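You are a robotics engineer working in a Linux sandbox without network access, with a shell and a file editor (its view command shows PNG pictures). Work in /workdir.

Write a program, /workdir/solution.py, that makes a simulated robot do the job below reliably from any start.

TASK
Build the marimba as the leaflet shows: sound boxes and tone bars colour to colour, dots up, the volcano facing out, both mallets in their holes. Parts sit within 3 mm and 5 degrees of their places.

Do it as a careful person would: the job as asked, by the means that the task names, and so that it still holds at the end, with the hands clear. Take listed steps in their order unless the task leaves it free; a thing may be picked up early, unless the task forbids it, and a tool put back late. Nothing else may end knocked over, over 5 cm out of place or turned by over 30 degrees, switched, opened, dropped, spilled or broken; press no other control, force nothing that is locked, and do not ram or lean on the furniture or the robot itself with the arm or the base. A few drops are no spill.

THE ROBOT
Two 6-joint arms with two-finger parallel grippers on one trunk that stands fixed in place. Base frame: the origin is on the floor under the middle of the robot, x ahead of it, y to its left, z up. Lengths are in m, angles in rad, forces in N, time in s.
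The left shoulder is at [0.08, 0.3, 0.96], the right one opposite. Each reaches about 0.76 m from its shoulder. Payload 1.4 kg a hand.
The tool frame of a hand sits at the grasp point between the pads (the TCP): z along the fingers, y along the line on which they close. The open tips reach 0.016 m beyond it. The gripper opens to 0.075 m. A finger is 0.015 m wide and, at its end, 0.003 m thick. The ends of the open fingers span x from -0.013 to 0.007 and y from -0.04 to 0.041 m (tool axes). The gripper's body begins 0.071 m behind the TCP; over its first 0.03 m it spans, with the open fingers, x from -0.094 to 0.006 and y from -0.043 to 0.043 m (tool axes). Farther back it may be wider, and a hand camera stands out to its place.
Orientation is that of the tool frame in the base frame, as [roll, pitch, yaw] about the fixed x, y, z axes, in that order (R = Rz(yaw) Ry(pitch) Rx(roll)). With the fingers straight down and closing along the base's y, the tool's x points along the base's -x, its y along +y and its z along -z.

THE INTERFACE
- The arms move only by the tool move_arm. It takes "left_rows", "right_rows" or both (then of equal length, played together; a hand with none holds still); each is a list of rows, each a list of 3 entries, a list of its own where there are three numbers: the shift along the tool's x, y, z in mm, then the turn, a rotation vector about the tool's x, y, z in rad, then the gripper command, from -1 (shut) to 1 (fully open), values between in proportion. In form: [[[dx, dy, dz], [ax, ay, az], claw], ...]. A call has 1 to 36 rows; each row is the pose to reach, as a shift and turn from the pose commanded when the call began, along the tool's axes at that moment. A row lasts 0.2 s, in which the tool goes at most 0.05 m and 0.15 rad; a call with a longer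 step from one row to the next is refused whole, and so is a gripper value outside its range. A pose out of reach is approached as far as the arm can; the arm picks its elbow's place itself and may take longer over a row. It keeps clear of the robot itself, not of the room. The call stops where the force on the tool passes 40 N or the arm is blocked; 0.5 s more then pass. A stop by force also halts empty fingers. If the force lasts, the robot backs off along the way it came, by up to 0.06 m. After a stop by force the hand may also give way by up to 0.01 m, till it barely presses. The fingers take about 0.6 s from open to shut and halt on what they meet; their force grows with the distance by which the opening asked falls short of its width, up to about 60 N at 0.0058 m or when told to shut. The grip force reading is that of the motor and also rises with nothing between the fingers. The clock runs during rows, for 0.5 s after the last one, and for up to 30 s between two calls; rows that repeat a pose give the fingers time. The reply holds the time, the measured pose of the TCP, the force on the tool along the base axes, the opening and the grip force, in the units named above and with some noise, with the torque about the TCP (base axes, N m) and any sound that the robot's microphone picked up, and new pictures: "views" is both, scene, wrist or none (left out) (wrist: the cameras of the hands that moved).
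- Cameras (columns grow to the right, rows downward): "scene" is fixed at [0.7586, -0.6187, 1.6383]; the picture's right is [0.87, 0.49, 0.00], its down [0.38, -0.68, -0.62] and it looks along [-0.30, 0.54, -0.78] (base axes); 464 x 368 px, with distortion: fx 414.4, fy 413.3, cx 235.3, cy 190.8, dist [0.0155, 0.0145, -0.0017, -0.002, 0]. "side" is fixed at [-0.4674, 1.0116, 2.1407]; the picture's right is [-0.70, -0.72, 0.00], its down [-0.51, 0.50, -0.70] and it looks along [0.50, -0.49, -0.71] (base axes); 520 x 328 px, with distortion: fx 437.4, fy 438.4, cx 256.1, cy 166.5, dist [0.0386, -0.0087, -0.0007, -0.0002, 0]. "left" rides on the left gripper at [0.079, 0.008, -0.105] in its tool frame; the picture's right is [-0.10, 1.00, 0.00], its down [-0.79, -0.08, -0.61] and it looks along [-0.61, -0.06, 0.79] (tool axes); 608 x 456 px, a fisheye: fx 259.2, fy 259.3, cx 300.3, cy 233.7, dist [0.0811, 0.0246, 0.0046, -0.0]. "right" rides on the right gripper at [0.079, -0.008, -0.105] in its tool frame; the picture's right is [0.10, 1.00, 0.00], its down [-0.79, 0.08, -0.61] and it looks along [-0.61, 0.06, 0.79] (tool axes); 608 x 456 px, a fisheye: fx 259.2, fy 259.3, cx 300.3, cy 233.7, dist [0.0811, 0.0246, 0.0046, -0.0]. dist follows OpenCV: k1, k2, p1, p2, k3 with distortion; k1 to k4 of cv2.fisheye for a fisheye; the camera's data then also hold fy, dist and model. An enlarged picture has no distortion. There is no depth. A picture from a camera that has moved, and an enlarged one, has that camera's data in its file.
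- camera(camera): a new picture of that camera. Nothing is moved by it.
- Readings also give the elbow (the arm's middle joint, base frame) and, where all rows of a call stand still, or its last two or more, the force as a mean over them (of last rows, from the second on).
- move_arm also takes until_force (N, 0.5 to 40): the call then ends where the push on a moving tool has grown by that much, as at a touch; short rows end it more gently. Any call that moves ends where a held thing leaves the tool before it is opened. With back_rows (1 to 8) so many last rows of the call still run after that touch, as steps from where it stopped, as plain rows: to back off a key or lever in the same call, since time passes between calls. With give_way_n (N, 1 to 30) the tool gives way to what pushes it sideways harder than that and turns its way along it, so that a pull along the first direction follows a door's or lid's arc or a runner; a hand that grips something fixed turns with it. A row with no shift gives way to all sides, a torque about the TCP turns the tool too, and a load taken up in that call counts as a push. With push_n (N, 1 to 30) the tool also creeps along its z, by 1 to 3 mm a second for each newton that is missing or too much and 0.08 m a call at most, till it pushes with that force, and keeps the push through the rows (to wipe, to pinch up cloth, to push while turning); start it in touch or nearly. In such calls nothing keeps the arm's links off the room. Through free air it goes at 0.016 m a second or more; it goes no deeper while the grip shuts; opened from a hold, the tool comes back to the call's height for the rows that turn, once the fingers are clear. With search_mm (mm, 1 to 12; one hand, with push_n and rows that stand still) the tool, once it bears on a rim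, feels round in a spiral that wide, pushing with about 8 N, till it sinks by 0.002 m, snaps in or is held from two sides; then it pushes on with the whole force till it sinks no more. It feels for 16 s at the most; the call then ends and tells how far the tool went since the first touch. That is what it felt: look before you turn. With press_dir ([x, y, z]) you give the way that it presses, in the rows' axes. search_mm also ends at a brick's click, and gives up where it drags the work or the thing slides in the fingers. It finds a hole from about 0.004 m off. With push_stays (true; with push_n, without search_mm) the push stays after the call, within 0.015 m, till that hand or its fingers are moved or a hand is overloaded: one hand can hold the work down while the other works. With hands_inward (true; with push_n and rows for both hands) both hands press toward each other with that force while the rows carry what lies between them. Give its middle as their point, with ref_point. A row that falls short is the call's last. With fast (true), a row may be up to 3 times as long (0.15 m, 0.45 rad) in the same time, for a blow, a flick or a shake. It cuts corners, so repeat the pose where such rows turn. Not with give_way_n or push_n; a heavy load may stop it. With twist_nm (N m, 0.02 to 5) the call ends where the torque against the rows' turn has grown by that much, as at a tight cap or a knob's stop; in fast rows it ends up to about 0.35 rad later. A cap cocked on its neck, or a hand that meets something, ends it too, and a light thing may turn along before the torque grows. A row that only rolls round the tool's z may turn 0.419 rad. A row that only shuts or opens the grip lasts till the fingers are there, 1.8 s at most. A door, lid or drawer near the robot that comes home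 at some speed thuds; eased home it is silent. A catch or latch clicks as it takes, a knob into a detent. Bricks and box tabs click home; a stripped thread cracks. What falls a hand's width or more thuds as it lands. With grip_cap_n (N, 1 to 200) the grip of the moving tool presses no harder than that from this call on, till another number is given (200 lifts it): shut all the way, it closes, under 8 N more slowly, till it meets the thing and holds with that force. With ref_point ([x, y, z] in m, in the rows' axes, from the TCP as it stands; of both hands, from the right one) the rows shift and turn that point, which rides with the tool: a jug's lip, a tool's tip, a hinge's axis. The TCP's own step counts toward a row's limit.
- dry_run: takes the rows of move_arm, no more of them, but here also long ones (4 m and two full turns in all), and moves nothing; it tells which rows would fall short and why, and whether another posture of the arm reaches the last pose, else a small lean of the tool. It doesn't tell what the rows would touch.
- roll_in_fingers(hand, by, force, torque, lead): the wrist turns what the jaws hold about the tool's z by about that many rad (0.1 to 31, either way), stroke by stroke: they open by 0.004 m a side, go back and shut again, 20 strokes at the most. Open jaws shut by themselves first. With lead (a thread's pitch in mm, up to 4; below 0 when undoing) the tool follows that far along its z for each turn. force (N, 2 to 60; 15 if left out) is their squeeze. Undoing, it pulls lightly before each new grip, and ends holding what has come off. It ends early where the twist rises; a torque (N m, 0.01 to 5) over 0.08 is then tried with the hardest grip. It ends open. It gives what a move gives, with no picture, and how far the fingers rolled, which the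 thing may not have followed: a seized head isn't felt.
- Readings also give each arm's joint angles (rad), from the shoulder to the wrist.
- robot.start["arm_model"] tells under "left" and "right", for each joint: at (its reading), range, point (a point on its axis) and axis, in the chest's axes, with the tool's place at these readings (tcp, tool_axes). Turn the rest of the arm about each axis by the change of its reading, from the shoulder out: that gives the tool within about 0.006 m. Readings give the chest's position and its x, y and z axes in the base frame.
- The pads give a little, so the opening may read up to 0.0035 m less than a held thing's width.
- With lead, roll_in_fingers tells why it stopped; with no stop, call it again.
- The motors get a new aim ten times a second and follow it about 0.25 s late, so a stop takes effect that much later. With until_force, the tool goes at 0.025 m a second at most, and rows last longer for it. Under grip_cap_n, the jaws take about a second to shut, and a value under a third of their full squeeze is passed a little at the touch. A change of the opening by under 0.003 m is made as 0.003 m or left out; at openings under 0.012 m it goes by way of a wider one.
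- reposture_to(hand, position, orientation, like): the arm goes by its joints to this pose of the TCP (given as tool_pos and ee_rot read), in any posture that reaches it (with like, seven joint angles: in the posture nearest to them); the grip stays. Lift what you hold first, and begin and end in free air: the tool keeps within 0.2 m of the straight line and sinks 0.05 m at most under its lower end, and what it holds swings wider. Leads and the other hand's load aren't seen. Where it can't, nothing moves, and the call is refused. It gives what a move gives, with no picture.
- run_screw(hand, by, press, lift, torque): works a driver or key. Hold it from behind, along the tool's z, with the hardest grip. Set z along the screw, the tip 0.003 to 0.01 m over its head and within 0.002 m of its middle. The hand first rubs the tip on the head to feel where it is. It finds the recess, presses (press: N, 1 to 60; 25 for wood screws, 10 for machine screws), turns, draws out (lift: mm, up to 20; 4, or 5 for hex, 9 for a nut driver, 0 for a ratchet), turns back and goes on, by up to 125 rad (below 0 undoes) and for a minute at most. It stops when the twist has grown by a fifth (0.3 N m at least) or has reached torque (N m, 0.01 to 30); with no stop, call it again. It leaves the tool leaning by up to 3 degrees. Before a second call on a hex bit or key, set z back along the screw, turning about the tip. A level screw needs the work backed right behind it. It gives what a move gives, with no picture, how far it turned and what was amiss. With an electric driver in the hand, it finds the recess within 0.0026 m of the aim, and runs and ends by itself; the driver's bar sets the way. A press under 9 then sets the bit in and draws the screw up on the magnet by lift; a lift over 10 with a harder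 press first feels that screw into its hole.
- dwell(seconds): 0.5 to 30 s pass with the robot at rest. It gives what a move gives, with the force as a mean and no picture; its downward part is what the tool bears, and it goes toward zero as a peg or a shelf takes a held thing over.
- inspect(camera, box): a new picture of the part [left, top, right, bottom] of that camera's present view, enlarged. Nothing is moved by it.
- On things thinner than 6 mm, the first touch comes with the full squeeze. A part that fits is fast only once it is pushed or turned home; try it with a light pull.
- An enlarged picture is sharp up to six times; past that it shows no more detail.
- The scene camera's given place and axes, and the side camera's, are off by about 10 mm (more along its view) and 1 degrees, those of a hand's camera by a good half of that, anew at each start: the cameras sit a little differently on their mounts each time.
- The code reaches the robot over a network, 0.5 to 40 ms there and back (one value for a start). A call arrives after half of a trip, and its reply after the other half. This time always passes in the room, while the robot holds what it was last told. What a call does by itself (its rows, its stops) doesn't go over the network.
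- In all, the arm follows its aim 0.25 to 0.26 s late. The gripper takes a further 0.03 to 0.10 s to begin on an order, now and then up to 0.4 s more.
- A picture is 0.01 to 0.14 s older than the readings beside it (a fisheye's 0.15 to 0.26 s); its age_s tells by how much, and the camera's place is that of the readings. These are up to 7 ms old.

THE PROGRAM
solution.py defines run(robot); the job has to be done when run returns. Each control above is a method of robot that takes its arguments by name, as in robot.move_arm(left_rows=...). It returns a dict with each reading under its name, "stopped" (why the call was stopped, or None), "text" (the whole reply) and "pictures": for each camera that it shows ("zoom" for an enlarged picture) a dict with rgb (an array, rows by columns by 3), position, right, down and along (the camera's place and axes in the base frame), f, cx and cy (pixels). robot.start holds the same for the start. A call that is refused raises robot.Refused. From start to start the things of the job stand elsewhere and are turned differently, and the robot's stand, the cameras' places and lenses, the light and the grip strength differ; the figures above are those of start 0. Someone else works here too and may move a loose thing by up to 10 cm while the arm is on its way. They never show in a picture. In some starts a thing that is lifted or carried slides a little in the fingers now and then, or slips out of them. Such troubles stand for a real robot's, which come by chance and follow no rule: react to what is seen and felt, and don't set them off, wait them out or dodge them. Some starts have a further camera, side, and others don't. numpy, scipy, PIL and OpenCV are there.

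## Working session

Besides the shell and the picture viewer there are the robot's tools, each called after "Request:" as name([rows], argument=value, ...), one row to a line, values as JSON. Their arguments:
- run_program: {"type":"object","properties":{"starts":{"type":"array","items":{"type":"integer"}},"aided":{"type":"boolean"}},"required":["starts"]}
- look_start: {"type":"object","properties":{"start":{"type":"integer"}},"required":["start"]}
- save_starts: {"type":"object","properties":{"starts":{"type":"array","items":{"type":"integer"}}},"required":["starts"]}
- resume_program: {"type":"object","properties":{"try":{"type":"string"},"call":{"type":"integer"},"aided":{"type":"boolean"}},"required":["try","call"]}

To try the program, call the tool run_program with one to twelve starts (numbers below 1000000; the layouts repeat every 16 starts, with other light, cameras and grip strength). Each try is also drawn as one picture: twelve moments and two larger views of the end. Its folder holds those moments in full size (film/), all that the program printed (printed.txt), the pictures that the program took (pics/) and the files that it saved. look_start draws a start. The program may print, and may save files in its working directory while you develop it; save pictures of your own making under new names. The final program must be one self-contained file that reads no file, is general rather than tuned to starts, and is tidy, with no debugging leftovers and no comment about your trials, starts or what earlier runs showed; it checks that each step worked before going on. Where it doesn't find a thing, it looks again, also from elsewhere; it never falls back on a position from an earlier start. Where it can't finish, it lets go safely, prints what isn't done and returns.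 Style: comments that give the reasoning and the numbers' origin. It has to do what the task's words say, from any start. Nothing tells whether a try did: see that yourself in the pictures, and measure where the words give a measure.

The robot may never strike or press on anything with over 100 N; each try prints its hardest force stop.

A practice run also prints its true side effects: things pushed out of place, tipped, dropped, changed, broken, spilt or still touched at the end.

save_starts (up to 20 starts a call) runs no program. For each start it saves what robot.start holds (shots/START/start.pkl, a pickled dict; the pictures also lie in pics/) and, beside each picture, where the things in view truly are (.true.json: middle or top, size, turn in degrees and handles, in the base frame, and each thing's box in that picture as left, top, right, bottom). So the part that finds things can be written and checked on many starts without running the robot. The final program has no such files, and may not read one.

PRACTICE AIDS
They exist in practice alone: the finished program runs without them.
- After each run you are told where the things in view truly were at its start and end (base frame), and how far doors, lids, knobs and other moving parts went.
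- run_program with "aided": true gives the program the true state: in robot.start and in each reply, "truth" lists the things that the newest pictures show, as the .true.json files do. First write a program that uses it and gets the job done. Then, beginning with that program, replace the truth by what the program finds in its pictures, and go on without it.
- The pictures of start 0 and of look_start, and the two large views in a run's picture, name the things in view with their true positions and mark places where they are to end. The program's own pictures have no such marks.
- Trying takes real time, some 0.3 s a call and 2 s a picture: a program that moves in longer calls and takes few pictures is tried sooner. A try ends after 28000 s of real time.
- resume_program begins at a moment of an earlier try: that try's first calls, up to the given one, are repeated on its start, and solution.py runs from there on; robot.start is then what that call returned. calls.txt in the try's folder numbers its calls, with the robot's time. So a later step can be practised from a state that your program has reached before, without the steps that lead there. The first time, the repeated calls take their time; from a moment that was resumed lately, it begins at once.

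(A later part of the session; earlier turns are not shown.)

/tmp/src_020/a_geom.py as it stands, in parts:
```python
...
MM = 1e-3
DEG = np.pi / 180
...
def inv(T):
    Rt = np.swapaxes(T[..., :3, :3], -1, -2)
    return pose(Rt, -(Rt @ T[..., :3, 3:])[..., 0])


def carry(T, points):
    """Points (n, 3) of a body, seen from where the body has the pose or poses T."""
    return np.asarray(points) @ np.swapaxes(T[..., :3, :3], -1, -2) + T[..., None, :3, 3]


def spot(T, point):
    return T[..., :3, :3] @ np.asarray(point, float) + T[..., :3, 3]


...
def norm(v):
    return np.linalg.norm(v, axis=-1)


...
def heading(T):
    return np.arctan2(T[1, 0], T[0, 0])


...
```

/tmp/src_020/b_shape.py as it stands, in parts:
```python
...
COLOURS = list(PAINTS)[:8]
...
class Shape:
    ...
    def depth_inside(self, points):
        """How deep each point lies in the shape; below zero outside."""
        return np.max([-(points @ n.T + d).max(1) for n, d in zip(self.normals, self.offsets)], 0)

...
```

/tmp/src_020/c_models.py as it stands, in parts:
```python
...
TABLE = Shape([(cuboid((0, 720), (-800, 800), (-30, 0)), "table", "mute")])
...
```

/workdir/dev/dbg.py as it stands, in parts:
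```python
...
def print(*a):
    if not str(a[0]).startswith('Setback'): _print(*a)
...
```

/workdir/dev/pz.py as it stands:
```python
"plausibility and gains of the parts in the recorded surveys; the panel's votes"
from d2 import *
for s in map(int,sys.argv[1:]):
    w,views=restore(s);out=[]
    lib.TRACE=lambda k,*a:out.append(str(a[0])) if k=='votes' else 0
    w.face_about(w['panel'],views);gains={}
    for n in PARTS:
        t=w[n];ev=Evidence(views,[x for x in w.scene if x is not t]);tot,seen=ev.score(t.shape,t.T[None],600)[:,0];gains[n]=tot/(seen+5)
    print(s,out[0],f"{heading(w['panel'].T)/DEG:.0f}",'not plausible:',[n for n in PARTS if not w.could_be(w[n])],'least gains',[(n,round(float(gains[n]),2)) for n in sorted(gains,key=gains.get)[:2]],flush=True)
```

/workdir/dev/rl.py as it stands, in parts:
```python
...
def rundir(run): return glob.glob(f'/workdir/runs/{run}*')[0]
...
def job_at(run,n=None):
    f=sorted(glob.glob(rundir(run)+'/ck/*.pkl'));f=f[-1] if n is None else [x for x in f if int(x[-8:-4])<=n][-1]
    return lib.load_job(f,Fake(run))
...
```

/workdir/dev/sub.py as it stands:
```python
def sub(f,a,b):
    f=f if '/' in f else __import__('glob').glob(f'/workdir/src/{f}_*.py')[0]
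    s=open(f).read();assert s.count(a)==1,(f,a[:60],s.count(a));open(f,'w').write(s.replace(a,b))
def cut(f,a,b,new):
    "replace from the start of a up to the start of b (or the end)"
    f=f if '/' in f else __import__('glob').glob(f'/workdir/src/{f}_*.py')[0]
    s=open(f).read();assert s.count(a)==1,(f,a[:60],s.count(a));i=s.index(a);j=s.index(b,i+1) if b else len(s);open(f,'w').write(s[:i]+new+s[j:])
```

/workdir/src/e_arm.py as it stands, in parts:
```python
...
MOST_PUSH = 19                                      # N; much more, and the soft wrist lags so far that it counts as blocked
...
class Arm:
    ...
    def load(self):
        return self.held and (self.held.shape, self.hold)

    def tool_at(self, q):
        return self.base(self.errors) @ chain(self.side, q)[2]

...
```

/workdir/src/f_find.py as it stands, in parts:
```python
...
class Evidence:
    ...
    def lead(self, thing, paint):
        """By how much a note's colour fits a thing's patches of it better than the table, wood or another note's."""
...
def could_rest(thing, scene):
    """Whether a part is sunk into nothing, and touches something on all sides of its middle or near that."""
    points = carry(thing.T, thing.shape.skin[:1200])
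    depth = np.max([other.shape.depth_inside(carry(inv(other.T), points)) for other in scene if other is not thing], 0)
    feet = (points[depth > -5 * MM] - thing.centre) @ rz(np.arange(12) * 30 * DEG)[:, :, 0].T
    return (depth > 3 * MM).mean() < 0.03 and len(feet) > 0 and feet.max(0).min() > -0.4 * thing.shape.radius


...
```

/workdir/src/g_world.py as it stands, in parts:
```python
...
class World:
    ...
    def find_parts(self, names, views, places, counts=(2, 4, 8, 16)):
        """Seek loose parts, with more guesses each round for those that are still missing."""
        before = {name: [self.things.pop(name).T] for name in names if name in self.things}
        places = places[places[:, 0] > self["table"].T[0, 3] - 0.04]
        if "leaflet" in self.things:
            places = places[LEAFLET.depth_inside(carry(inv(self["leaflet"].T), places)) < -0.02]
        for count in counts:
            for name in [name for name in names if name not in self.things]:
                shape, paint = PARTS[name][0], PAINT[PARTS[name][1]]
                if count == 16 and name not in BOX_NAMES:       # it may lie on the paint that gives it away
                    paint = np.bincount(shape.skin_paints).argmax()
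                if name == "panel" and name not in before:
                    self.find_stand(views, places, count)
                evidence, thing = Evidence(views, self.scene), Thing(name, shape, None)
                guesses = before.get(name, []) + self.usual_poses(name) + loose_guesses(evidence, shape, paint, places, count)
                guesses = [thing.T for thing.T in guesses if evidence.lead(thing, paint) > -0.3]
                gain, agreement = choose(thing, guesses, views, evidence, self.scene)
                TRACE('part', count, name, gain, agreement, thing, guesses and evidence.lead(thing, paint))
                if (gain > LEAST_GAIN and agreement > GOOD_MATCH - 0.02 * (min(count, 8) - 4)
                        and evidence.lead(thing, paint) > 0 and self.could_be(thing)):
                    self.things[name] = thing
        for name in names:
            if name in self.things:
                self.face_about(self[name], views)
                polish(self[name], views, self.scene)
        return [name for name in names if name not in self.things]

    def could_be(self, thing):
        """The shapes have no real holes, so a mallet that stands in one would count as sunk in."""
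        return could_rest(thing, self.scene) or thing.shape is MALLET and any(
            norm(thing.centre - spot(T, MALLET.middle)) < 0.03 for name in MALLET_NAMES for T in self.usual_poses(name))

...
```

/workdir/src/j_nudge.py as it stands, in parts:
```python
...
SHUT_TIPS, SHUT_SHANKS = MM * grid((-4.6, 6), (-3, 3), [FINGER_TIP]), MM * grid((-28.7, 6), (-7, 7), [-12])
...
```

```bash
cd /workdir; export OMP_NUM_THREADS=1; PYTHONPATH=dev python - <<'EOF'
from sub import *
sub('g','''and evidence.lead(thing, paint) > 0 and self.could_be(thing)):''','''and evidence.lead(thing, paint) > 0 and (paint < len(COLOURS) or self.could_be(thing))):''')
sub('g','''        """The shapes have no real holes, so a mallet that stands in one would count as sunk in."""''','''        """Plain wood may be mistaken for a part that has no bright patch, but then mostly where none could rest.
        The shapes have no real holes, so a mallet that stands in one would count as sunk in."""''')
sub('f','''    depth = np.max([other.shape.depth_inside(carry(inv(other.T), points)) for other in scene if other is not thing], 0)
''','''    depth = np.max([np.minimum(other.shape.depth_inside(carry(inv(other.T), points)), 0 if other.shape is TABLE else 1)
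                    for other in scene if other is not thing], 0)
''')
EOF
grep -n 'DO | \(push\|drag\)\|nudged\|stroke\|SETBACK' runs/021_start61/log.txt | cut -d: -f2- | cut -c1-120; cat src/j_nudge.py
```

```text
[273 t442 r874] DO | drag pinkB R(0,-68)
[295 t478 r919] nudged pink box went [  0.8 -63.2   0. ] -2deg planned [  0.3 -54.2   0. ] 1deg
[295 t478 r925] DO | drag pinkB R(1,-128)
[321 t510 r979] nudged pink box went [  -1.2 -134.5    0. ] -2deg planned [   0.9 -102.4    0. ] 1deg
[382 t615 r1160] DO | push blueB R(2,-128)
[407 t647 r1206] nudged blue box went [   7.8 -135.6    0. ] 8deg planned [   2.2 -128.4    0. ] -0deg
[453 t722 r1363] DO | push frame L(1,-128)
[481 t786 r1442] nudged frame went [  18.5 -116.     0. ] 5deg planned [  21.2 -120.3    0. ] 5deg
[490 t831 r1533] DO | push* purpleB L(16,105)
[513 t860 r1592] nudged purple box went [ 22.  107.2   0. ] -8deg planned [  2.3 102.3   0. ] 21deg
[530 t916 r1691] DO | push* purpleB L(-1,26)
[548 t940 r1734] nudged purple box went [ 9.9 26.9  0. ] -16deg planned [ 2.1 25.3  0. ] -3deg
[548 t940 r1736] DO | push* purpleB L(-84,20)
[571 t963 r1775] nudged purple box went [-66.4  30.5   0. ] -46deg planned [-82.7  23.1   0. ] -9deg
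[579 t981 r1830] DO | drag purpleB L(-128,-1)
[605 t1047 r1902] nudged purple box went [-106.4  -10.1    0. ] -15deg planned [-102.1   -1.1    0. ] 0deg
[649 t1116 r2032] DO | push stand L(-2,-86)
[672 t1147 r2071] nudged stand went [ -5.8 -90.2   0. ] -3deg planned [-13.2 -81.5   0. ] -14deg
[672 t1147 r2072] DO | push stand L(11,128)
[677 t1163 r2088] SETBACK the stand isn't quite where it was
[677 t1163 r2091] DO | push stand L(11,128)
[702 t1193 r2134] nudged stand went [ 31.5 119.7   0. ] -16deg planned [ 30.  115.8   0. ] -26deg
[702 t1193 r2136] DO | push stand L(39,-34)
[720 t1215 r2167] nudged stand went [ 28.4 -17.3   0. ] -25deg planned [ 22.8 -31.4   0. ] -22deg
[916 t1546 r2687] DO | push redb L(-52,3)
[935 t1570 r2719] nudged red bar went [-18.7   3.3   0. ] -14deg planned [-28.2   2.4   0. ] -15deg
[968 t1608 r2781] DO | push stand L(26,-27)
[986 t1627 r2805] nudged stand went [ 17.7 -11.5   0. ] 19deg planned [ 19.6 -14.3   0. ] 19deg
[986 t1627 r2806] DO | push stand L(-31,-61)
[1001 t1644 r2825] nudged stand went [-1.4 -3.5  0. ] -0deg planned [-22.8 -62.    0. ] 11deg
[1001 t1644 r2825] SETBACK the stand hardly moved
[1001 t1644 r2825] DO | push stand L(-28,-26)
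[1018 t1657 r2846] nudged stand went [-0.4 -2.   0. ] -1deg planned [-17.5 -27.7   0. ] 12deg
[1018 t1657 r2846] SETBACK the stand hardly moved
[1018 t1657 r2846] DO | push stand L(-28,-26)
[1033 t1667 r2865] nudged stand went [-0.6 -1.4  0. ] -0deg planned [-18.2 -27.    0. ] 12deg
[1033 t1667 r2865] SETBACK the stand hardly moved
[1033 t1667 r2866] DO | push stand L(-28,-26)
[1049 t1680 r2889] nudged stand went [ -5.6 -12.8   0. ] 3deg planned [-18.4 -27.2   0. ] 12deg
[1049 t1680 r2891] DO | push stand L(-27,-27)
[1068 t1702 r2919] nudged stand went [-0.6 -0.2  0. ] 0deg planned [-16.8 -28.1   0. ] 13deg
[1068 t1702 r2919] SETBACK the stand hardly moved
[1068 t1702 r2920] DO | push stand L(-27,-27)
[1086 t1718 r2943] nudged stand went [-0.3 -1.   0. ] 0deg planned [-16.6 -28.4   0. ] 12deg
[1086 t1718 r2943] SETBACK the stand hardly moved
[1086 t1718 r2944] DO | push stand L(-27,-27)
[1105 t1738 r2972] nudged stand went [-2.3 -9.8  0. ] 1deg planned [-16.6 -28.1   0. ] 12deg
[1105 t1738 r2972] SETBACK the stand hardly moved
[1105 t1738 r2973] DO | push stand L(-27,27)
[1123 t1755 r2997] nudged stand went [-9.2  8.7  0. ] -4deg planned [-15.5  24.5   0. ] -16deg
[1123 t1755 r2999] DO | push stand L(-28,-26)
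[1142 t1776 r3025] nudged stand went [-0.1 -0.1  0. ] 0deg planned [-17.7 -27.2   0. ] 13deg
[1142 t1776 r3025] SETBACK the stand hardly moved
[1142 t1776 r3026] DO | push stand L(4,26)
[1161 t1797 r3053] nudged stand went [ 9.8 22.4  0. ] -5deg planned [ 5.2 25.2  0. ] -2deg
[1175 t1825 r3094] SETBACK the right hand can't get at the teal bar
[1227 t1910 r3286] DO | push stand L(-27,-44)
[1248 t1936 r3323] nudged stand went [  1.2 -14.2   0. ] -8deg planned [-21.5 -46.8   0. ] 8deg
[1328 t2052 r3554] DO | push blueb R(-106,3)
[1352 t2081 r3604] nudged blue bar went [-93.5  -3.    0. ] 15deg planned [-105.5    2.     0. ] 6deg
# ======================================================================================
# Nudging: what the fingers can't get round is first dragged, pushed or raked to where they can
# ======================================================================================

# Attitudes of the tool against the arm's plane: leaning outward, leaning sideways, and rolled.
STANCES = np.array([ry(-out) @ rx(aside) @ rz(roll) @ FINGERS_DOWN for out, aside, roll in
                    DEG * grid((-20, 0, 15, 28, 38, 46, 53, 60, 67), (0, -18, 18, -36, 36), (0, -45, 45, -85, 85, -108, 108))])
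SHUT_TIPS, SHUT_SHANKS = MM * grid((-4.6, 6), (-3, 3), [FINGER_TIP]), MM * grid((-28.7, 6), (-7, 7), [-12])
STROKES = MM * np.array([16, 26, 38, 52, 68, 86, 106, 128])
# A press (N) that stands out from the joints' friction, and the share of a drag that a bar and other parts follow.
PRESS, BAR_FOLLOWS, OTHER_FOLLOWS = 5, 0.5, 0.8
# A push starts this far off the side, and is made longer by that and by what the hand stays behind.
STAND_OFF, PUSH_SLACK = 5 * MM, 12 * MM

# The tool's pose at the start, the touched point in the thing's axes, its move, and the thing's pose after that.
Nudge = collections.namedtuple("Nudge", "arm tool point move press follows end")
# What nudging a thing is for. Of many poses of it, `rough` gives the prices (infinite where they are no good)
# and `lure` how far they are from good ones; `exact` gives the price of the pose that it is supposed to have.
Aim = collections.namedtuple("Aim", "rough exact lure")


def touches(group):
    """Free points along the side faces of the first of some things, in its own axes, with their normals.
    A part that lies on the table can also be dragged by its top."""
    found, thing, shape = [], group[0], group[0].shape
    draggable = thing.name in PARTS and thing.centre[2] < LYING
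    top, blocks = carry(thing.T, shape.hull)[:, 2].max(), shape.blocks[:2 if thing.name in PARTS else None]
    for block in blocks[np.ptp(blocks, axis=1).max(1) > 0.025].reshape(-1, 2, 2, 2, 3):
        for face in (block[0], block[1], block[:, 0], block[:, 1], block[:, :, 0], block[:, :, 1]):
            middle, spans = face.mean((0, 1)), [(face[1] - face[0]).mean(0) / 2, (face[:, 1] - face[:, 0]).mean(0) / 2]
            normal = unit(np.cross(*spans))
            normal *= np.sign(normal @ (middle - block.mean((0, 1, 2))))
            long = max(spans, key=lambda span: norm(thing.T[:2, :3] @ span))
            count = np.searchsorted([0.024, 0.12, 0.22], norm(thing.T[:2, :3] @ long))
            for share in np.arange(-count, count + 1) / max(count, 1):
                point, rise = middle + share * (long - 0.009 * unit(long)), thing.T[2, :3] @ normal
                height = spot(thing.T, point)[2]
                if abs(rise) < 0.3 and height > TABLE_TOP + 5 * MM or draggable and rise > 0.8 and height > top - 0.025:
                    found.append((point, normal))
    return [(point, normal) for point, normal in found
            if trace(spot(thing.T, point + 0.04 * normal), -(thing.T[:3, :3] @ normal)[None], group)[0][0] > 0.038]


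def towed(thing, T, point, ways, lengths):
    """The poses (ways, lengths) of a thing whose point is moved in straight lines. It swings in behind
    that point like a trailer: at the rate at which the rubbing of all its underside is least."""
    hitch, outline = spot(T, point), carry(T, thing.shape.hull)[:, :2]
    lever = (spot(T, thing.shape.middle) - hitch) * [1, 1, 0]
    rate = norm(lever) / (lever @ lever + norm(outline - (hitch + lever)[:2]).max() ** 2)
    before = np.arctan2(np.cross(-ways, lever)[:, 2], -ways @ lever)[:, None]
    turn = 2 * np.arctan(np.tan(before / 2) * np.exp(-rate * lengths)) - before
    return pose(rz(turn), hitch + ways[:, None] * lengths[:, None]) @ shift(-hitch) @ T


class Nudges:
    """A best-first search for strokes that bring a thing, and the things that ride on it, to a good pose.
    `loads` names the arms that may be used, each with the mallet that it rakes with or None for its shut fingers."""

    def __init__(self, world, thing, loads):
        self.world, self.thing, self.loads, group = world, thing, loads, world.group(thing)
        self.blocks = blocks_at(solid(group), inv(self.thing.T))
        self.spaces = [world.space(arm, group, HOME) for arm in loads]
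        self.touches = touches(group)
        # Loose parts on the table may be shoved along, at a price, unless they lie near its edge.
        self.edge = world["table"].T[0, 3]
        others = [thing for thing in world.scene if thing not in group and not world.holder(thing)]
        loose = [thing for thing in others if thing.name in PARTS and thing.centre[2] < TABLE_TOP + 0.03
                 and thing.centre[0] > self.edge + 0.07]
        self.firm, self.loose = solid([thing for thing in others if thing not in loose]), solid(loose + [world["trunk"]])

    def stances(self, space, T, point, normal):
        """The best few poses of the tool for touching a point, with their prices."""
        arm, load, place, side = space.arm, self.loads[space.arm], spot(T, point), T[:3, :3] @ normal * [1, 1, 0]
        R = rz(np.arctan2(place[1] + 0.3 * arm.side, place[0] - 0.06)) @ STANCES
        tips = (carry(load[1], load[0].hull) if load else SHUT_TIPS) @ np.swapaxes(R, 1, 2)
        lowest = tips[..., 2].min(1, keepdims=True)
        weights = np.exp((lowest - tips[..., 2]) / (2 * MM))
        tools = pose(R, place - np.c_[np.einsum("nk,nkc->nc", weights, tips[..., :2]) / weights.sum(1)[:, None], lowest])
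        if load:
            # A smooth stick that leans over the thing would only ride up on its edge.
            sticks = R @ load[1][:3, 2]
            tools = shift(-2 * MM * UP) @ tools[sticks @ side > -0.35 * sticks[:, 2]]
        own, tools = blocks_at(self.blocks, T), tools[arm.solve(tools)[1] > -0.2]
        if norm(side) > 0.8:
            # The tip starts so far off the side that what is above it clears the thing's top edge.
            gaps = np.arange(STAND_OFF, 0.05, 0.003)
            trials = (shift(np.outer(gaps, side))[:, None] @ tools).reshape(-1, 4, 4)
            front = blocks_at(load[0].blocks, trials @ load[1]) if load else hand_blocks(trials, 0.0)[:, :8]
            clear = (clearance(front, own, STAND_OFF) > 0.7 * STAND_OFF).reshape(len(gaps), -1)
            tools = trials.reshape(len(gaps), -1, 4, 4)[clear.argmax(0), np.arange(len(tools))][clear.any(0)]
        elif load:
            tools = tools[:0]
        q, margin = arm.solve(shift(np.outer([3 * MM, 30 * MM], UP))[:, None] @ tools)
        good = margin.min(0) > 0.02
        tools, q, margin = tools[good], q[:, good], margin[0, good]
        room = np.minimum(self.room(space, q[0], own), self.room(space, q[1]))
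        # A leaning hand drags poorly: its soft wrist gives, and the tip skates.
        lean = (0.7 if norm(side) > 0.8 else 10) * (1 + tools[:, 2, 2])
        prices = np.where((room > 0) & (lean < 3.5), tightness(room / 2) + strain(q[0], margin) + lean, np.inf)
        if self.thing.shape is FRAME:
            # Against that much weight a finger whose flank leads its tip rides up, too.
            ahead = -side @ tools[:, :3, :3]
            prices[(ahead @ SHUT_SHANKS.T).max(1) > (ahead @ SHUT_TIPS.T).max(1) + 7 * MM] = np.inf
        chosen = assorted(tools, prices, 3)
        return tools[chosen], prices[chosen]

    def room(self, space, q, also=None, force=(0, 0, 0)):
        load = self.loads[space.arm]
        room = space.room(q, np.ptp(load[0].hull[:, 0]) if load else 0.0, 2 * ROOMY, also, force)
        return np.minimum(room, space.load_room(q, load)) if load and len(q) else room

    def strokes(self, T):
        """Every stroke that can be made with the thing at this pose, and its price."""
        at_first = [clearance(blocks_at(self.blocks, T[None]), blocks, MM)[0] for blocks in (self.firm, self.loose)]
        centre = spot(T, self.thing.shape.middle)
        nearest, farthest = min(centre[0], self.edge + 0.02), max(shoulder_distance(centre), 0.6 if self.thing.name in PARTS else 1)
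        for point, normal in self.touches:
            stances = [(space, *self.stances(space, T, point, normal)) for space in self.spaces]
            if not any(len(tools) for _, tools, _ in stances):
                continue
            inward = -T[:3, :3] @ normal
            pushes = abs(inward[2]) < 0.6
            angles = (np.arctan2(inward[1], inward[0]) + np.array([0, -1, 1]) * (10 if any(self.loads.values()) else 20) * DEG if pushes
                      else heading(self.world["rack" if "rack" in self.world.things else "frame"].T) + np.arange(16) * np.pi / 8)
            ways, follows = rz(angles)[..., 0], 1 if pushes else BAR_FOLLOWS if self.thing.shape in BARS else OTHER_FOLLOWS
            ends = towed(self.thing, T, point, ways, follows * STROKES)
            firm, loose = (np.maximum(min(first, 0) - clearance(blocks_at(self.blocks, ends.reshape(-1, 4, 4)), blocks, MM), 0)
                           .reshape(ends.shape[:2]) for first, blocks in zip(at_first, (self.firm, self.loose)))
            # A pushed thing may stray by 15 degrees, a dragged one by 5, and even so it has to stay on the table.
            fine = (firm < 2.5 * MM) & (spot(ends, self.thing.shape.middle)[..., 0] - (0.27 if pushes else 0.09) * STROKES > nearest)
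            if pushes:
                fine &= (ends[..., :3, :3] @ -normal * ways[:, None]).sum(-1) > np.cos(35 * DEG)
            else:
                below = spot(T, point) + ways[:, None] * (STROKES[:, None] + 4 * MM) - 4 * MM * UP
                below = np.einsum("wkij,wkj->wki", inv(ends)[..., :3, :3], below - ends[..., :3, 3])
                fine &= self.thing.shape.depth_inside(below.reshape(-1, 3)).reshape(fine.shape) > 0
            fine = np.logical_and.accumulate(fine, 1)
            # Moving a thing outward is dear where it could end beyond all reach.
            outward = np.maximum(shoulder_distance(spot(ends, self.thing.shape.middle)) - farthest, 0)
            price = 1 + 0.3 * pushes + STROKES / 0.15 + np.cumsum(np.minimum(loose / 0.01, 1), 1) * 0.6 + outward / 0.005
            for space, tools, prices in stances:
                for tool, own_price in zip(tools, prices):
                    q, margin = space.arm.solve(shift(ways[:, None] * (STROKES[:, None] + pushes * PUSH_SLACK) + 3 * MM * UP) @ tool)
                    good, room = np.logical_and.accumulate(fine & (margin > 0.01), 1), np.zeros(fine.shape)
                    room[good] = self.room(space, q[good], force=-PRESS * UP * (not pushes))
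                    room = np.minimum.accumulate(room, 1)
                    for way, k in zip(*np.nonzero(room > 0)):
                        yield (price[way, k] + own_price + tightness(room[way, k]) / 2,
                               Nudge(space.arm, tool, point, ways[way] * STROKES[k], 0 if pushes else PRESS, follows, ends[way, k]))

    def marks(self, poses):
        """Coordinates in which poses lie about as far apart as their points do."""
        turn = (poses @ inv(self.thing.T))[..., :2, 0]
        return np.concatenate([spot(poses, self.thing.shape.middle)[..., :2], 0.8 * self.thing.shape.radius * turn], -1)

    def first(self, aim, rounds):
        """The price of the cheapest series of strokes, and the first of them. If no good pose is found,
        a series that gets well toward one will do, at a guessed price; failing that there is no stroke."""
        poses, spent, firsts, opened, checked = self.thing.T[None], np.zeros(1), [None], [], set()
        prices, lures, marks = np.full(1, np.inf), aim.lure(poses), self.marks(poses)
        cells, best = {tuple(np.round(marks[0] / 0.009))}, (np.inf, None)
        for _ in range(rounds):
            tried = (norm(marks[:, None] - marks[opened]) < 0.022).any(1)
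            promise = np.where(tried | (spent + 2 > best[0]), np.inf, spent + lures / 0.04)
            if np.isinf(promise.min()):
                break
            k, fresh = promise.argmin(), []
            opened.append(k)
            strokes = list(self.strokes(poses[k]))
            tools = inv(poses[k]) @ np.reshape([nudge.tool for _, nudge in strokes], (-1, 4, 4))
            costs = spent[k] + np.array([price for price, _ in strokes]) + (k == 0) * self.world.shunning(self.thing, tools)
            for j in np.argsort(costs):
                cell = tuple(np.round(self.marks(strokes[j][1].end) / 0.009))
                fresh += [] if cell in cells else [j]
                cells.add(cell)
            if not fresh:
                continue
            ends = np.array([strokes[j][1].end for j in fresh])
            firsts += [firsts[k] or strokes[j][1] for j in fresh]
            poses, spent, marks = np.concatenate([poses, ends]), np.append(spent, costs[fresh]), np.vstack([marks, self.marks(ends)])
            prices, lures = np.append(prices, aim.rough(ends)), np.append(lures, aim.lure(ends))
            for _ in range(5):
                # A stroke never ends quite as planned, so a pose is worth less if those round it are no good.
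                good = np.nonzero(np.isfinite(prices))[0]
                apart = norm(marks[good, None] - marks)
                weights = np.exp(-0.5 * (apart / (0.006 + 0.15 * apart[:, :1])) ** 2)
                totals = spent[good] + 1.5 * prices[good] + 6 * (weights * (prices > prices[good, None] + 2)).sum(1) / weights.sum(1)
                if not len(good) or good[totals.argmin()] in checked:
                    best = (totals.min(), firsts[good[totals.argmin()]]) if len(good) else best
                    break
                j = good[totals.argmin()]
                with self.world.supposing(self.thing, poses[j]):
                    exact = aim.exact()
                alike = (apart[totals.argmin()] < 0.012) & ~np.isin(np.arange(len(prices)), list(checked))
                prices[alike] += max(exact - prices[j], 0)
                checked.add(j)
                best = min(best, (totals.min() + 1.5 * exact, firsts[j]), key=lambda entry: entry[0])
        TRACE('search', self.thing.name, len(opened), len(poses), round(best[0], 1), round(lures[0], 3), round(lures.min(), 3))
        guesses = np.where(lures < lures[0] - 0.025, 20 + spent / 3 + 14 * lures / (lures[0] + 1e-9), np.inf)
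        return best if best[1] else (guesses.min(), firsts[guesses.argmin()])


def nudge(world, thing, plan):
    """Come down on the thing or beside it, make the stroke, and find it again."""
    TRACE('do', 'nudge', thing, plan)
    arm, planned = plan.arm, thing.T
    world.attempt = thing, inv(planned) @ plan.tool

    def tip():
        return arm.hold[:3, 3] if arm.held else SHUT_TIPS.mean(0)

    touch = spot(plan.tool, tip()) - spot(planned, plan.point)
    world.park(world.other(arm))
    world.travel(arm, arm.solve(shift(0.03 * UP) @ plan.tool)[0], None if arm.held else 0.0)
    world.look(arm, [thing] + [arm.held] * bool(arm.held), thing.centre)
    tool = shift(spot(thing.T, plan.point) + touch - spot(plan.tool, tip())) @ plan.tool
    if max(thing.away_from(planned), gap(tool, plan.tool)[0]) > 10 * MM:
        raise Setback(f"the {thing.name} isn't quite where it was")
    arm.glide(shift(HOVER * UP) @ tool)
    arm.settle(tool, tip()[None], 2 * MM, UP)
    arm.glide(tool)
    slack, before = 0 if plan.press else PUSH_SLACK, thing.T
    world.suspects.add(thing.name)
    went = arm.haul(plan.move + slack * unit(plan.move), plan.press)
    world.slide(thing, towed(thing, before, plan.point, unit(went[None]), plan.follows * np.array([max(norm(went) - slack, 0)]))[0, 0])
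    arm.glide(shift(0.03 * UP - slack * unit(went)) @ arm.tool)
    arm.start_afresh()
    world.track(thing, [world.picture(arm.name, PAST_FINGERS)] + world.close_ups(thing.centre, thing.shape.radius + 0.06),
                norm(went) / 3 + 0.01)
    swept = blocks_at(thing.shape.blocks, blend(before, thing.T, np.linspace(0.2, 1, 5))).reshape(-1, 8, 3)
    world.suspects |= {other.name for other in world.scene if other.name in PARTS and other not in [*world.group(thing), arm.held]
                       and other.name not in world.seated and clearance(solid([other])[None], swept, MM)[0] < -2 * MM}
    world.look(arm, [thing], thing.centre)
    TRACE('nudged', thing, before, plan.end)
    if thing.away_from(before) < 0.3 * norm(carry(plan.end, thing.shape.hull) - carry(planned, thing.shape.hull)).max():
        raise Setback(f"the {thing.name} hardly moved")


def grasp_prices(world, lead, shape, poses, slacks, without=()):
    """A function that tells, for poses of `lead`, the price of the best grasp on a part that goes along
    with it from one of `poses`. Only some of the grasps are tried that the things in between leave free."""
    grasps, group = grasps_of(shape).leaning(leans_at(shape, poses[0])[:3]), world.group(lead)
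    tools = (poses[:, None] @ (grasps.T @ grasps.lean)).reshape(-1, 4, 4)
    steep = np.nonzero(tools[:, 2, 2] < (0.1 if lead.shape is FRAME else -0.4))[0]
    tools, grasps = tools[steep], grasps[steep % len(grasps)]
    blocks = hand_blocks(tools, grasps.width + slacks[0])
    room = (blocks[..., 2].min(-1) - TABLE_TOP - PADS[:HAND_BLOCKS]).min(-1)
    around = [thing for thing in group if thing.shape is not shape]
    if around:
        room[room > 0] = clearance(blocks[room > 0], solid(around), ROOMY, PADS[:HAND_BLOCKS])
    chosen = assorted(tools, np.where(room > 0, grasps.cost + tightness(room), np.inf), 110)
    grasps = Grasps(inv(lead.T) @ tools[chosen], grasps.width[chosen], (grasps.cost + bool(around) * tightness(room))[chosen])
    spaces = [world.space(arm, group + list(without), HOME) for arm in world.arms.values()]

    def prices(leads):
        least = np.full(len(leads), np.inf)
        for stops in (Stops(space, shape, leads, grasps, slacks[[0, 2]]) for space in spaces):
            np.minimum.at(least, stops.place, stops.cost)
        return least

    return prices


def hindrance_prices(world, lead, thing):
    """A function that tells, for poses of `lead`, the price of the best grasp on another thing that stays put."""
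    group, blocks, costs = world.group(lead), [], []
    for arm in world.arms.values():
        stops = Stops(world.space(arm, group + [thing], HOME), thing.shape, thing.T[None],
                      grasps_of(thing.shape).leaning(leans_at(thing.shape, thing.T)), TAKING_SLACKS[:2])
        tools = stops.poses @ stops.grasps.T @ stops.grasps.lean
        hands = hand_blocks(tools, stops.opening)
        chosen = assorted(tools, stops.cost - clearance(hands, solid(group), ROOMY, PADS[:HAND_BLOCKS]) / 0.02, 20)
        blocks, costs = blocks + list(hands[chosen]), costs + list(stops.cost[chosen])

    def prices(leads):
        rooms = [clearance(blocks_at(hand, lead.T @ inv(leads)), solid(group), 2 * ROOMY, PADS[:HAND_BLOCKS]) for hand in blocks]
        return np.min([np.where(room > 0, cost + tightness(room / 2), np.inf) for room, cost in zip(rooms, costs)]
                      + [np.full(len(leads), np.inf)], 0)

    return prices


def shoulder_distance(points):
    return np.hypot(points[..., 0] - 0.06, np.abs(points[..., 1]) - 0.3)


def no_lure(poses):
    return np.zeros(len(poses))


def out_of_line(lead, thing):
    """A function that tells, for poses of `lead`, how far it reaches into the lane from the nearer shoulder to a thing:
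    a blend of how far it is from leaving it to one side, and from leaving it toward the robot."""
    way = thing.centre - (0.06, np.copysign(0.3, thing.centre[1]), 0)
    lane = inv(pose(rz(np.arctan2(way[1], way[0])), thing.centre))

    def overlap(poses):
        x, y, _ = np.moveaxis(carry(lane @ poses, lead.shape.hull), -1, 0)
        aside, ahead = np.maximum(0.1 + np.minimum(y.max(1), -y.min(1)), MM), np.maximum(0.25 + x.max(1), MM)
        return 2 * aside * ahead / (aside + ahead)

    return overlap


def ways_to_the_open(world, lead):
    """A function that tells, for poses of a thing, how far it has to go, round what else is there,
    to open table that fingers pointing down can reach (0.53 m from a shoulder)."""
    step, group = 0.015, world.group(lead)
    xs, ys = (np.arange(low - 0.05, high + 0.05, step) for low, high in WORK_AREA.T)
    cells, others = grid(xs, ys, [TABLE_TOP]), [thing for thing in world.scene if thing not in group and not world.holder(thing)]
    posts = blocks_at(MM * cuboid((-1, 1), (-1, 1), (0, 200))[None], shift(cells))
    room, firm = (np.minimum(clearance(posts, solid(things), 0.07), cells[:, 0] - world["table"].T[0, 3])
                  for things in (others, [thing for thing in others if thing.name not in PARTS]))
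    slowness = (1 + 2 * (room < 0.03) + 2 * (firm < 0.035) + 30 * (firm < 0.012)).reshape(len(xs), -1)
    far = np.where((firm > 0.06) & (room > 0.04) & (shoulder_distance(cells) < 0.53), 0.0, 9).reshape(slowness.shape)
    for _ in range(len(ys)):
        far = np.min([np.roll(far, tuple(way.astype(int)), (0, 1)) + step * norm(way) * slowness for way in grid(*[(-1, 0, 1)] * 2)], 0)
    return lambda poses: map_coordinates(far, ((spot(poses, lead.shape.middle) - cells[0])[:, :2] / step).T, order=1, mode="nearest")
```

```bash
cd /workdir/dev; export OMP_NUM_THREADS=1; python build.py all dbg.py 2>/dev/null || (cd ..; python dev/build.py all dev/dbg.py); awk -F'[][ ]' '$2>=986 && $2<=1018' ../runs/021_start61/log.txt | grep look | cut -c1-150; python rl.py 021_start61 990 1001 1005 1161 H250; sed -n '/def haul/,/^    def [a-z_]*(/p' ../src/e_arm.py | head -50
```

```text
[986 t1627 r2805] look l 3 eye [-0.   0.1 -0.   0.1 -0.1  0.2] frame 0.91/39 0.1; stand 0.86/282 0.3 
[990 t1636 r2813] look l 2 eye [-0.   0.   0.3 -0.3 -0.7  0.2] frame 0.89/39 0.1; stand 0.79/215 1.1 
[1001 t1644 r2825] look l 3 eye [ 0.1  0.3  0.5  0.3 -1.2  0.5] frame 0.89/44 0.2; stand 0.73/248 1.3 
[1007 t1649 r2832] look l 3 eye [-0.1  0.   0.  -0.   0.  -0. ] frame 0.89/44 0.1; stand 0.82/229 0.3 
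[1018 t1657 r2846] look l 3 eye [ 0.2  0.1  0.6  0.1 -1.4  0.3] frame 0.89/50 0.1; stand 0.78/248 1.2 
    def haul(self, move, press):
        """Push something over the table, or drag it while bearing down on it with `press` N, of which it takes 0.4 to slide.
        The force is corrected by how far the hand stays behind: it gives 6 mm for each newton.
        It ends early if the fingers sink off the thing or ride up over it, or if the robot halts the arm."""
        start, way, force, done, miss = self.tool, unit(move), press * (0.4 * unit(move) - UP), 0.0, np.zeros(3)
        with contextlib.suppress(Setback):
            if press:
                self.glide(shift(-3 * MM * UP) @ self.tool, force=-press * UP)
                start = self.tool
            for _ in range(int(norm(move) / 0.013) + 12):
                done = min(done + np.clip(0.022 - miss @ way, 0, 0.013), norm(move))
                goal = shift(done * way) @ start
                self.follow(np.linspace(self.q, self.solve(goal)[0], 4)[1:], force=force)
                miss = (goal - self.tool)[:3, 3]
                TRACE('haul', miss * 1000, force)
                force = force + 140 * miss * [1, 1, 0]
                if not -18 * MM < miss[2] < 8 * MM or norm(force) > MOST_PUSH or (done == norm(move) and miss @ way < 4 * MM):
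                    break
        return (self.tool - start)[:3, 3] * [1, 1, 0]
```

View /workdir/v/s.png

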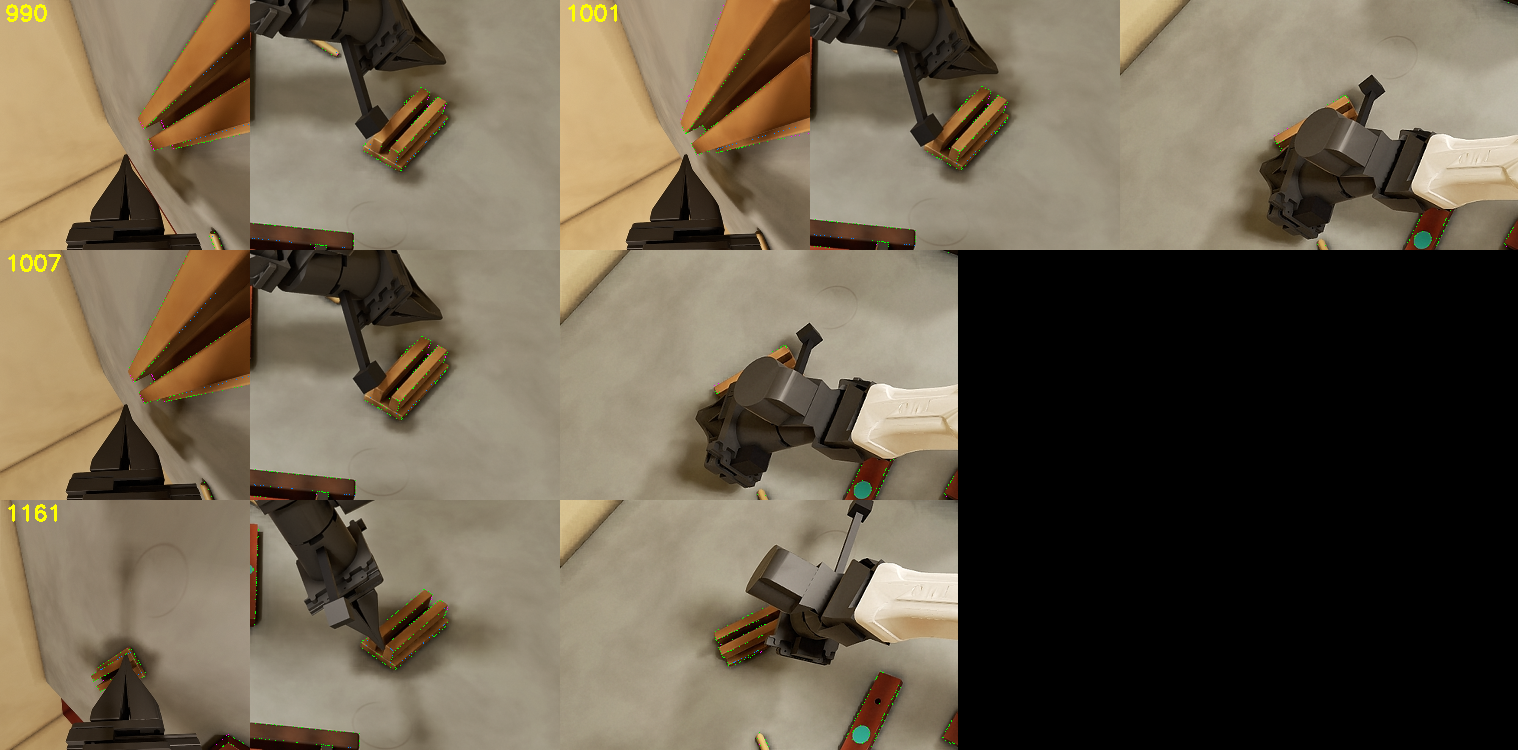

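```bash
cd /workdir/dev; export OMP_NUM_THREADS=1; awk -F'[][ ]' '$2>=990 && $2<=1033' ../runs/021_start61/log.txt | grep haul | cut -c1-100; python - <<'EOF'
from rl import *
run='021_start61';M=pickle.load(open(rundir(run)+'/moves.pkl','rb'));job=job_at(run,986);arm=job.world.arms['left'];S=job.world['stand'].T
print('stand',S[:3,3],heading(S)/DEG,'first',job.first_poses['stand'][:3,3],heading(job.first_poses['stand'])/DEG)
for m in M:
    if 988<=m[0]<=1000 and m[1]==arm.side:
        T=arm.tool_at(m[5]);print(m[0],m[7],len(m[4]),'tip in stand',spot(inv(S)@T,SHUT_TIPS.mean(0))*1000,'q',m[5],'aim-q',(m[4][-1]-m[5])*1000)
EOF
for r in ../runs/021*; do echo $r; grep -c 'push stand' $r/log.txt; done | paste - -; grep -h -i "stand" ../runs/02*/printed.txt | head
```

```text
[993 t1641 r2817] haul [ 4.8  1.2 11. ] [-0. -0. -0.]
[1010 t1654 r2836] haul [ 5.9  0.4 14. ] [-0. -0. -0.]
[1025 t1664 r2856] haul [ 6.3  0.1 14.3] [-0. -0. -0.]
stand [0.75 0.41 0.74] -116.93055283506216 first [0.68 0.38 0.74] -91.27390133920787
988 follow 31 tip in stand [-77.6   -9.65  61.88] q [-0.24  1.52  0.62 -0.12  1.86  1.51] aim-q [ -5.71  27.26 -11.97 -39.13  19.09  17.81]
991 follow 7 tip in stand [-74.66  -4.75  40.73] q [-0.23  1.6   0.53 -0.13  1.86  1.52] aim-q [  6.24  40.19 -33.   -26.29  16.84  13.71]
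992 follow 5 tip in stand [-74.11  -6.75  31.19] q [-0.23  1.62  0.52 -0.13  1.86  1.52] aim-q [  1.31  49.02 -55.85  -1.5   16.91  12.76]
993 follow 4 tip in stand [-57.48  -9.45  21.25] q [-0.21  1.54  0.71 -0.21  1.88  1.52] aim-q [  6.48 -41.89  -3.66 -28.88  14.75  14.87]
994 follow 8 tip in stand [-71.47 -11.45  46.26] q [-0.23  1.52  0.63 -0.11  1.87  1.51] aim-q [ -5.3  -48.2  -21.6   23.76 -17.26 -12.98]
../runs/021_start48	2
../runs/021_start49	0
../runs/021_start51	0
../runs/021_start53	0
../runs/021_start54	3
../runs/021_start57	0
../runs/021_start61	17
../runs/021_start63	3
```

```bash
cd /workdir; export OMP_NUM_THREADS=1; PYTHONPATH=dev python - <<'EOF'
from sub import *
sub('e','''        It ends early if the fingers sink off the thing or ride up over it, or if the robot halts the arm."""''','''        It ends early if the fingers ride up over the thing or, in a drag, sink off it, or if the robot halts the arm."""''')
sub('e','''                if not -18 * MM < miss[2] < 8 * MM or norm(force) > MOST_PUSH or (done == norm(move) and miss @ way < 4 * MM):
''','''                if (not -18 * MM < miss[2] < (8 if press else 22) * MM or norm(force) > MOST_PUSH
                        or done == norm(move) and miss @ way < 4 * MM):
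''')
EOF
python dev/build.py all dev/dbg.py; cd dev; (timeout 400 python kinsim.py 12 2>&1 | tail -3 | cut -c1-400) & (timeout 500 python d2.py 2 12 2>&1 | tail -8 | cut -c1-200); wait; python pz.py 2 12; df -h /workdir | tail -1
```

```text
    ~~~~~~~~~~~~~~~~~~~^^^^^^^
  File "/workdir/src/g_world.py", line 334, in find_furniture
    TRACE('edge', np.round(100 * shares[:44] - 25).astype(int).tolist())
    ~~~~~^^^^^^^^^^^^^^^^^^^^^^^^^^^^^^^^^^^^^^^^^^^^^^^^^^^^^^^^^^^^^^^
  File "/workdir/dev/d2.py", line 41, in tr
    if kind!="part": print(kind,A[1]*1000,np.round(A[2],2).ravel());return
                                ~^^^
IndexError: tuple index out of range
L12 seated 19 66s sim 809s ...[inf] [inf,13.0,17.9,29.5] | RAKE firstM L1.0 [6.0] | push* orangeB L(-23,103) [3.3] | push* orangeB L(3,38) lay .| tealB L4.1 H p0.3 ............| firstM L4.7 H p0.2 .
2 [0.05, 0.98, -0.14, -0.1] -90 not plausible: [] least gains [('second mallet', 1.95), ('first mallet', 2.03)]
12 [-0.03, 0.53, -0.25, -0.18] -115 not plausible: [] least gains [('second mallet', 1.99), ('first mallet', 2.14)]
/dev/vda        252G  8.7G   73G  11% /
```

```bash
cd /workdir/dev; export OMP_NUM_THREADS=1; sed -i 's/if kind!="part": print(kind,A\[1\]\*1000,np.round(A\[2\],2).ravel());return/if kind!="part": kind=="votes" and print(kind,A);return/' d2.py; (timeout 500 python d2.py 2 5 8 2>&1 | cut -c1-200 > /tmp/a.txt) & timeout 500 python d2.py 12 13 14 2>&1 | cut -c1-200; wait; cat /tmp/a.txt
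```

```text
votes ([-0.03, 0.49, -0.26, -0.18],)
12 28 44s gauge 6mm 0.3deg edge -0.275 missing [] []
votes ([0.08, 1.18, -0.05, -0.07],)
13 28 41s gauge 3mm 0.9deg edge -0.282 missing [] []
votes ([0.13, 1.14, -0.24, -0.03],)
14 30 44s gauge 7mm 0.7deg edge -0.278 missing [] []
votes ([0.05, 1.01, -0.14, -0.1],)
2 26 41s gauge 8mm 0.5deg edge -0.394 missing [] []
   4 purple bar 3.36 0.53 4.37 [ 0.24 -0.26  0.75] 37
votes ([0.15, 0.73, -0.03, 0.0],)
5 28 42s gauge 9mm 0.1deg edge -0.294 missing [] []
votes ([0.14, 0.66, -0.1, -0.01],)
8 28 39s gauge 3mm 0.1deg edge -0.272 missing [] []
```

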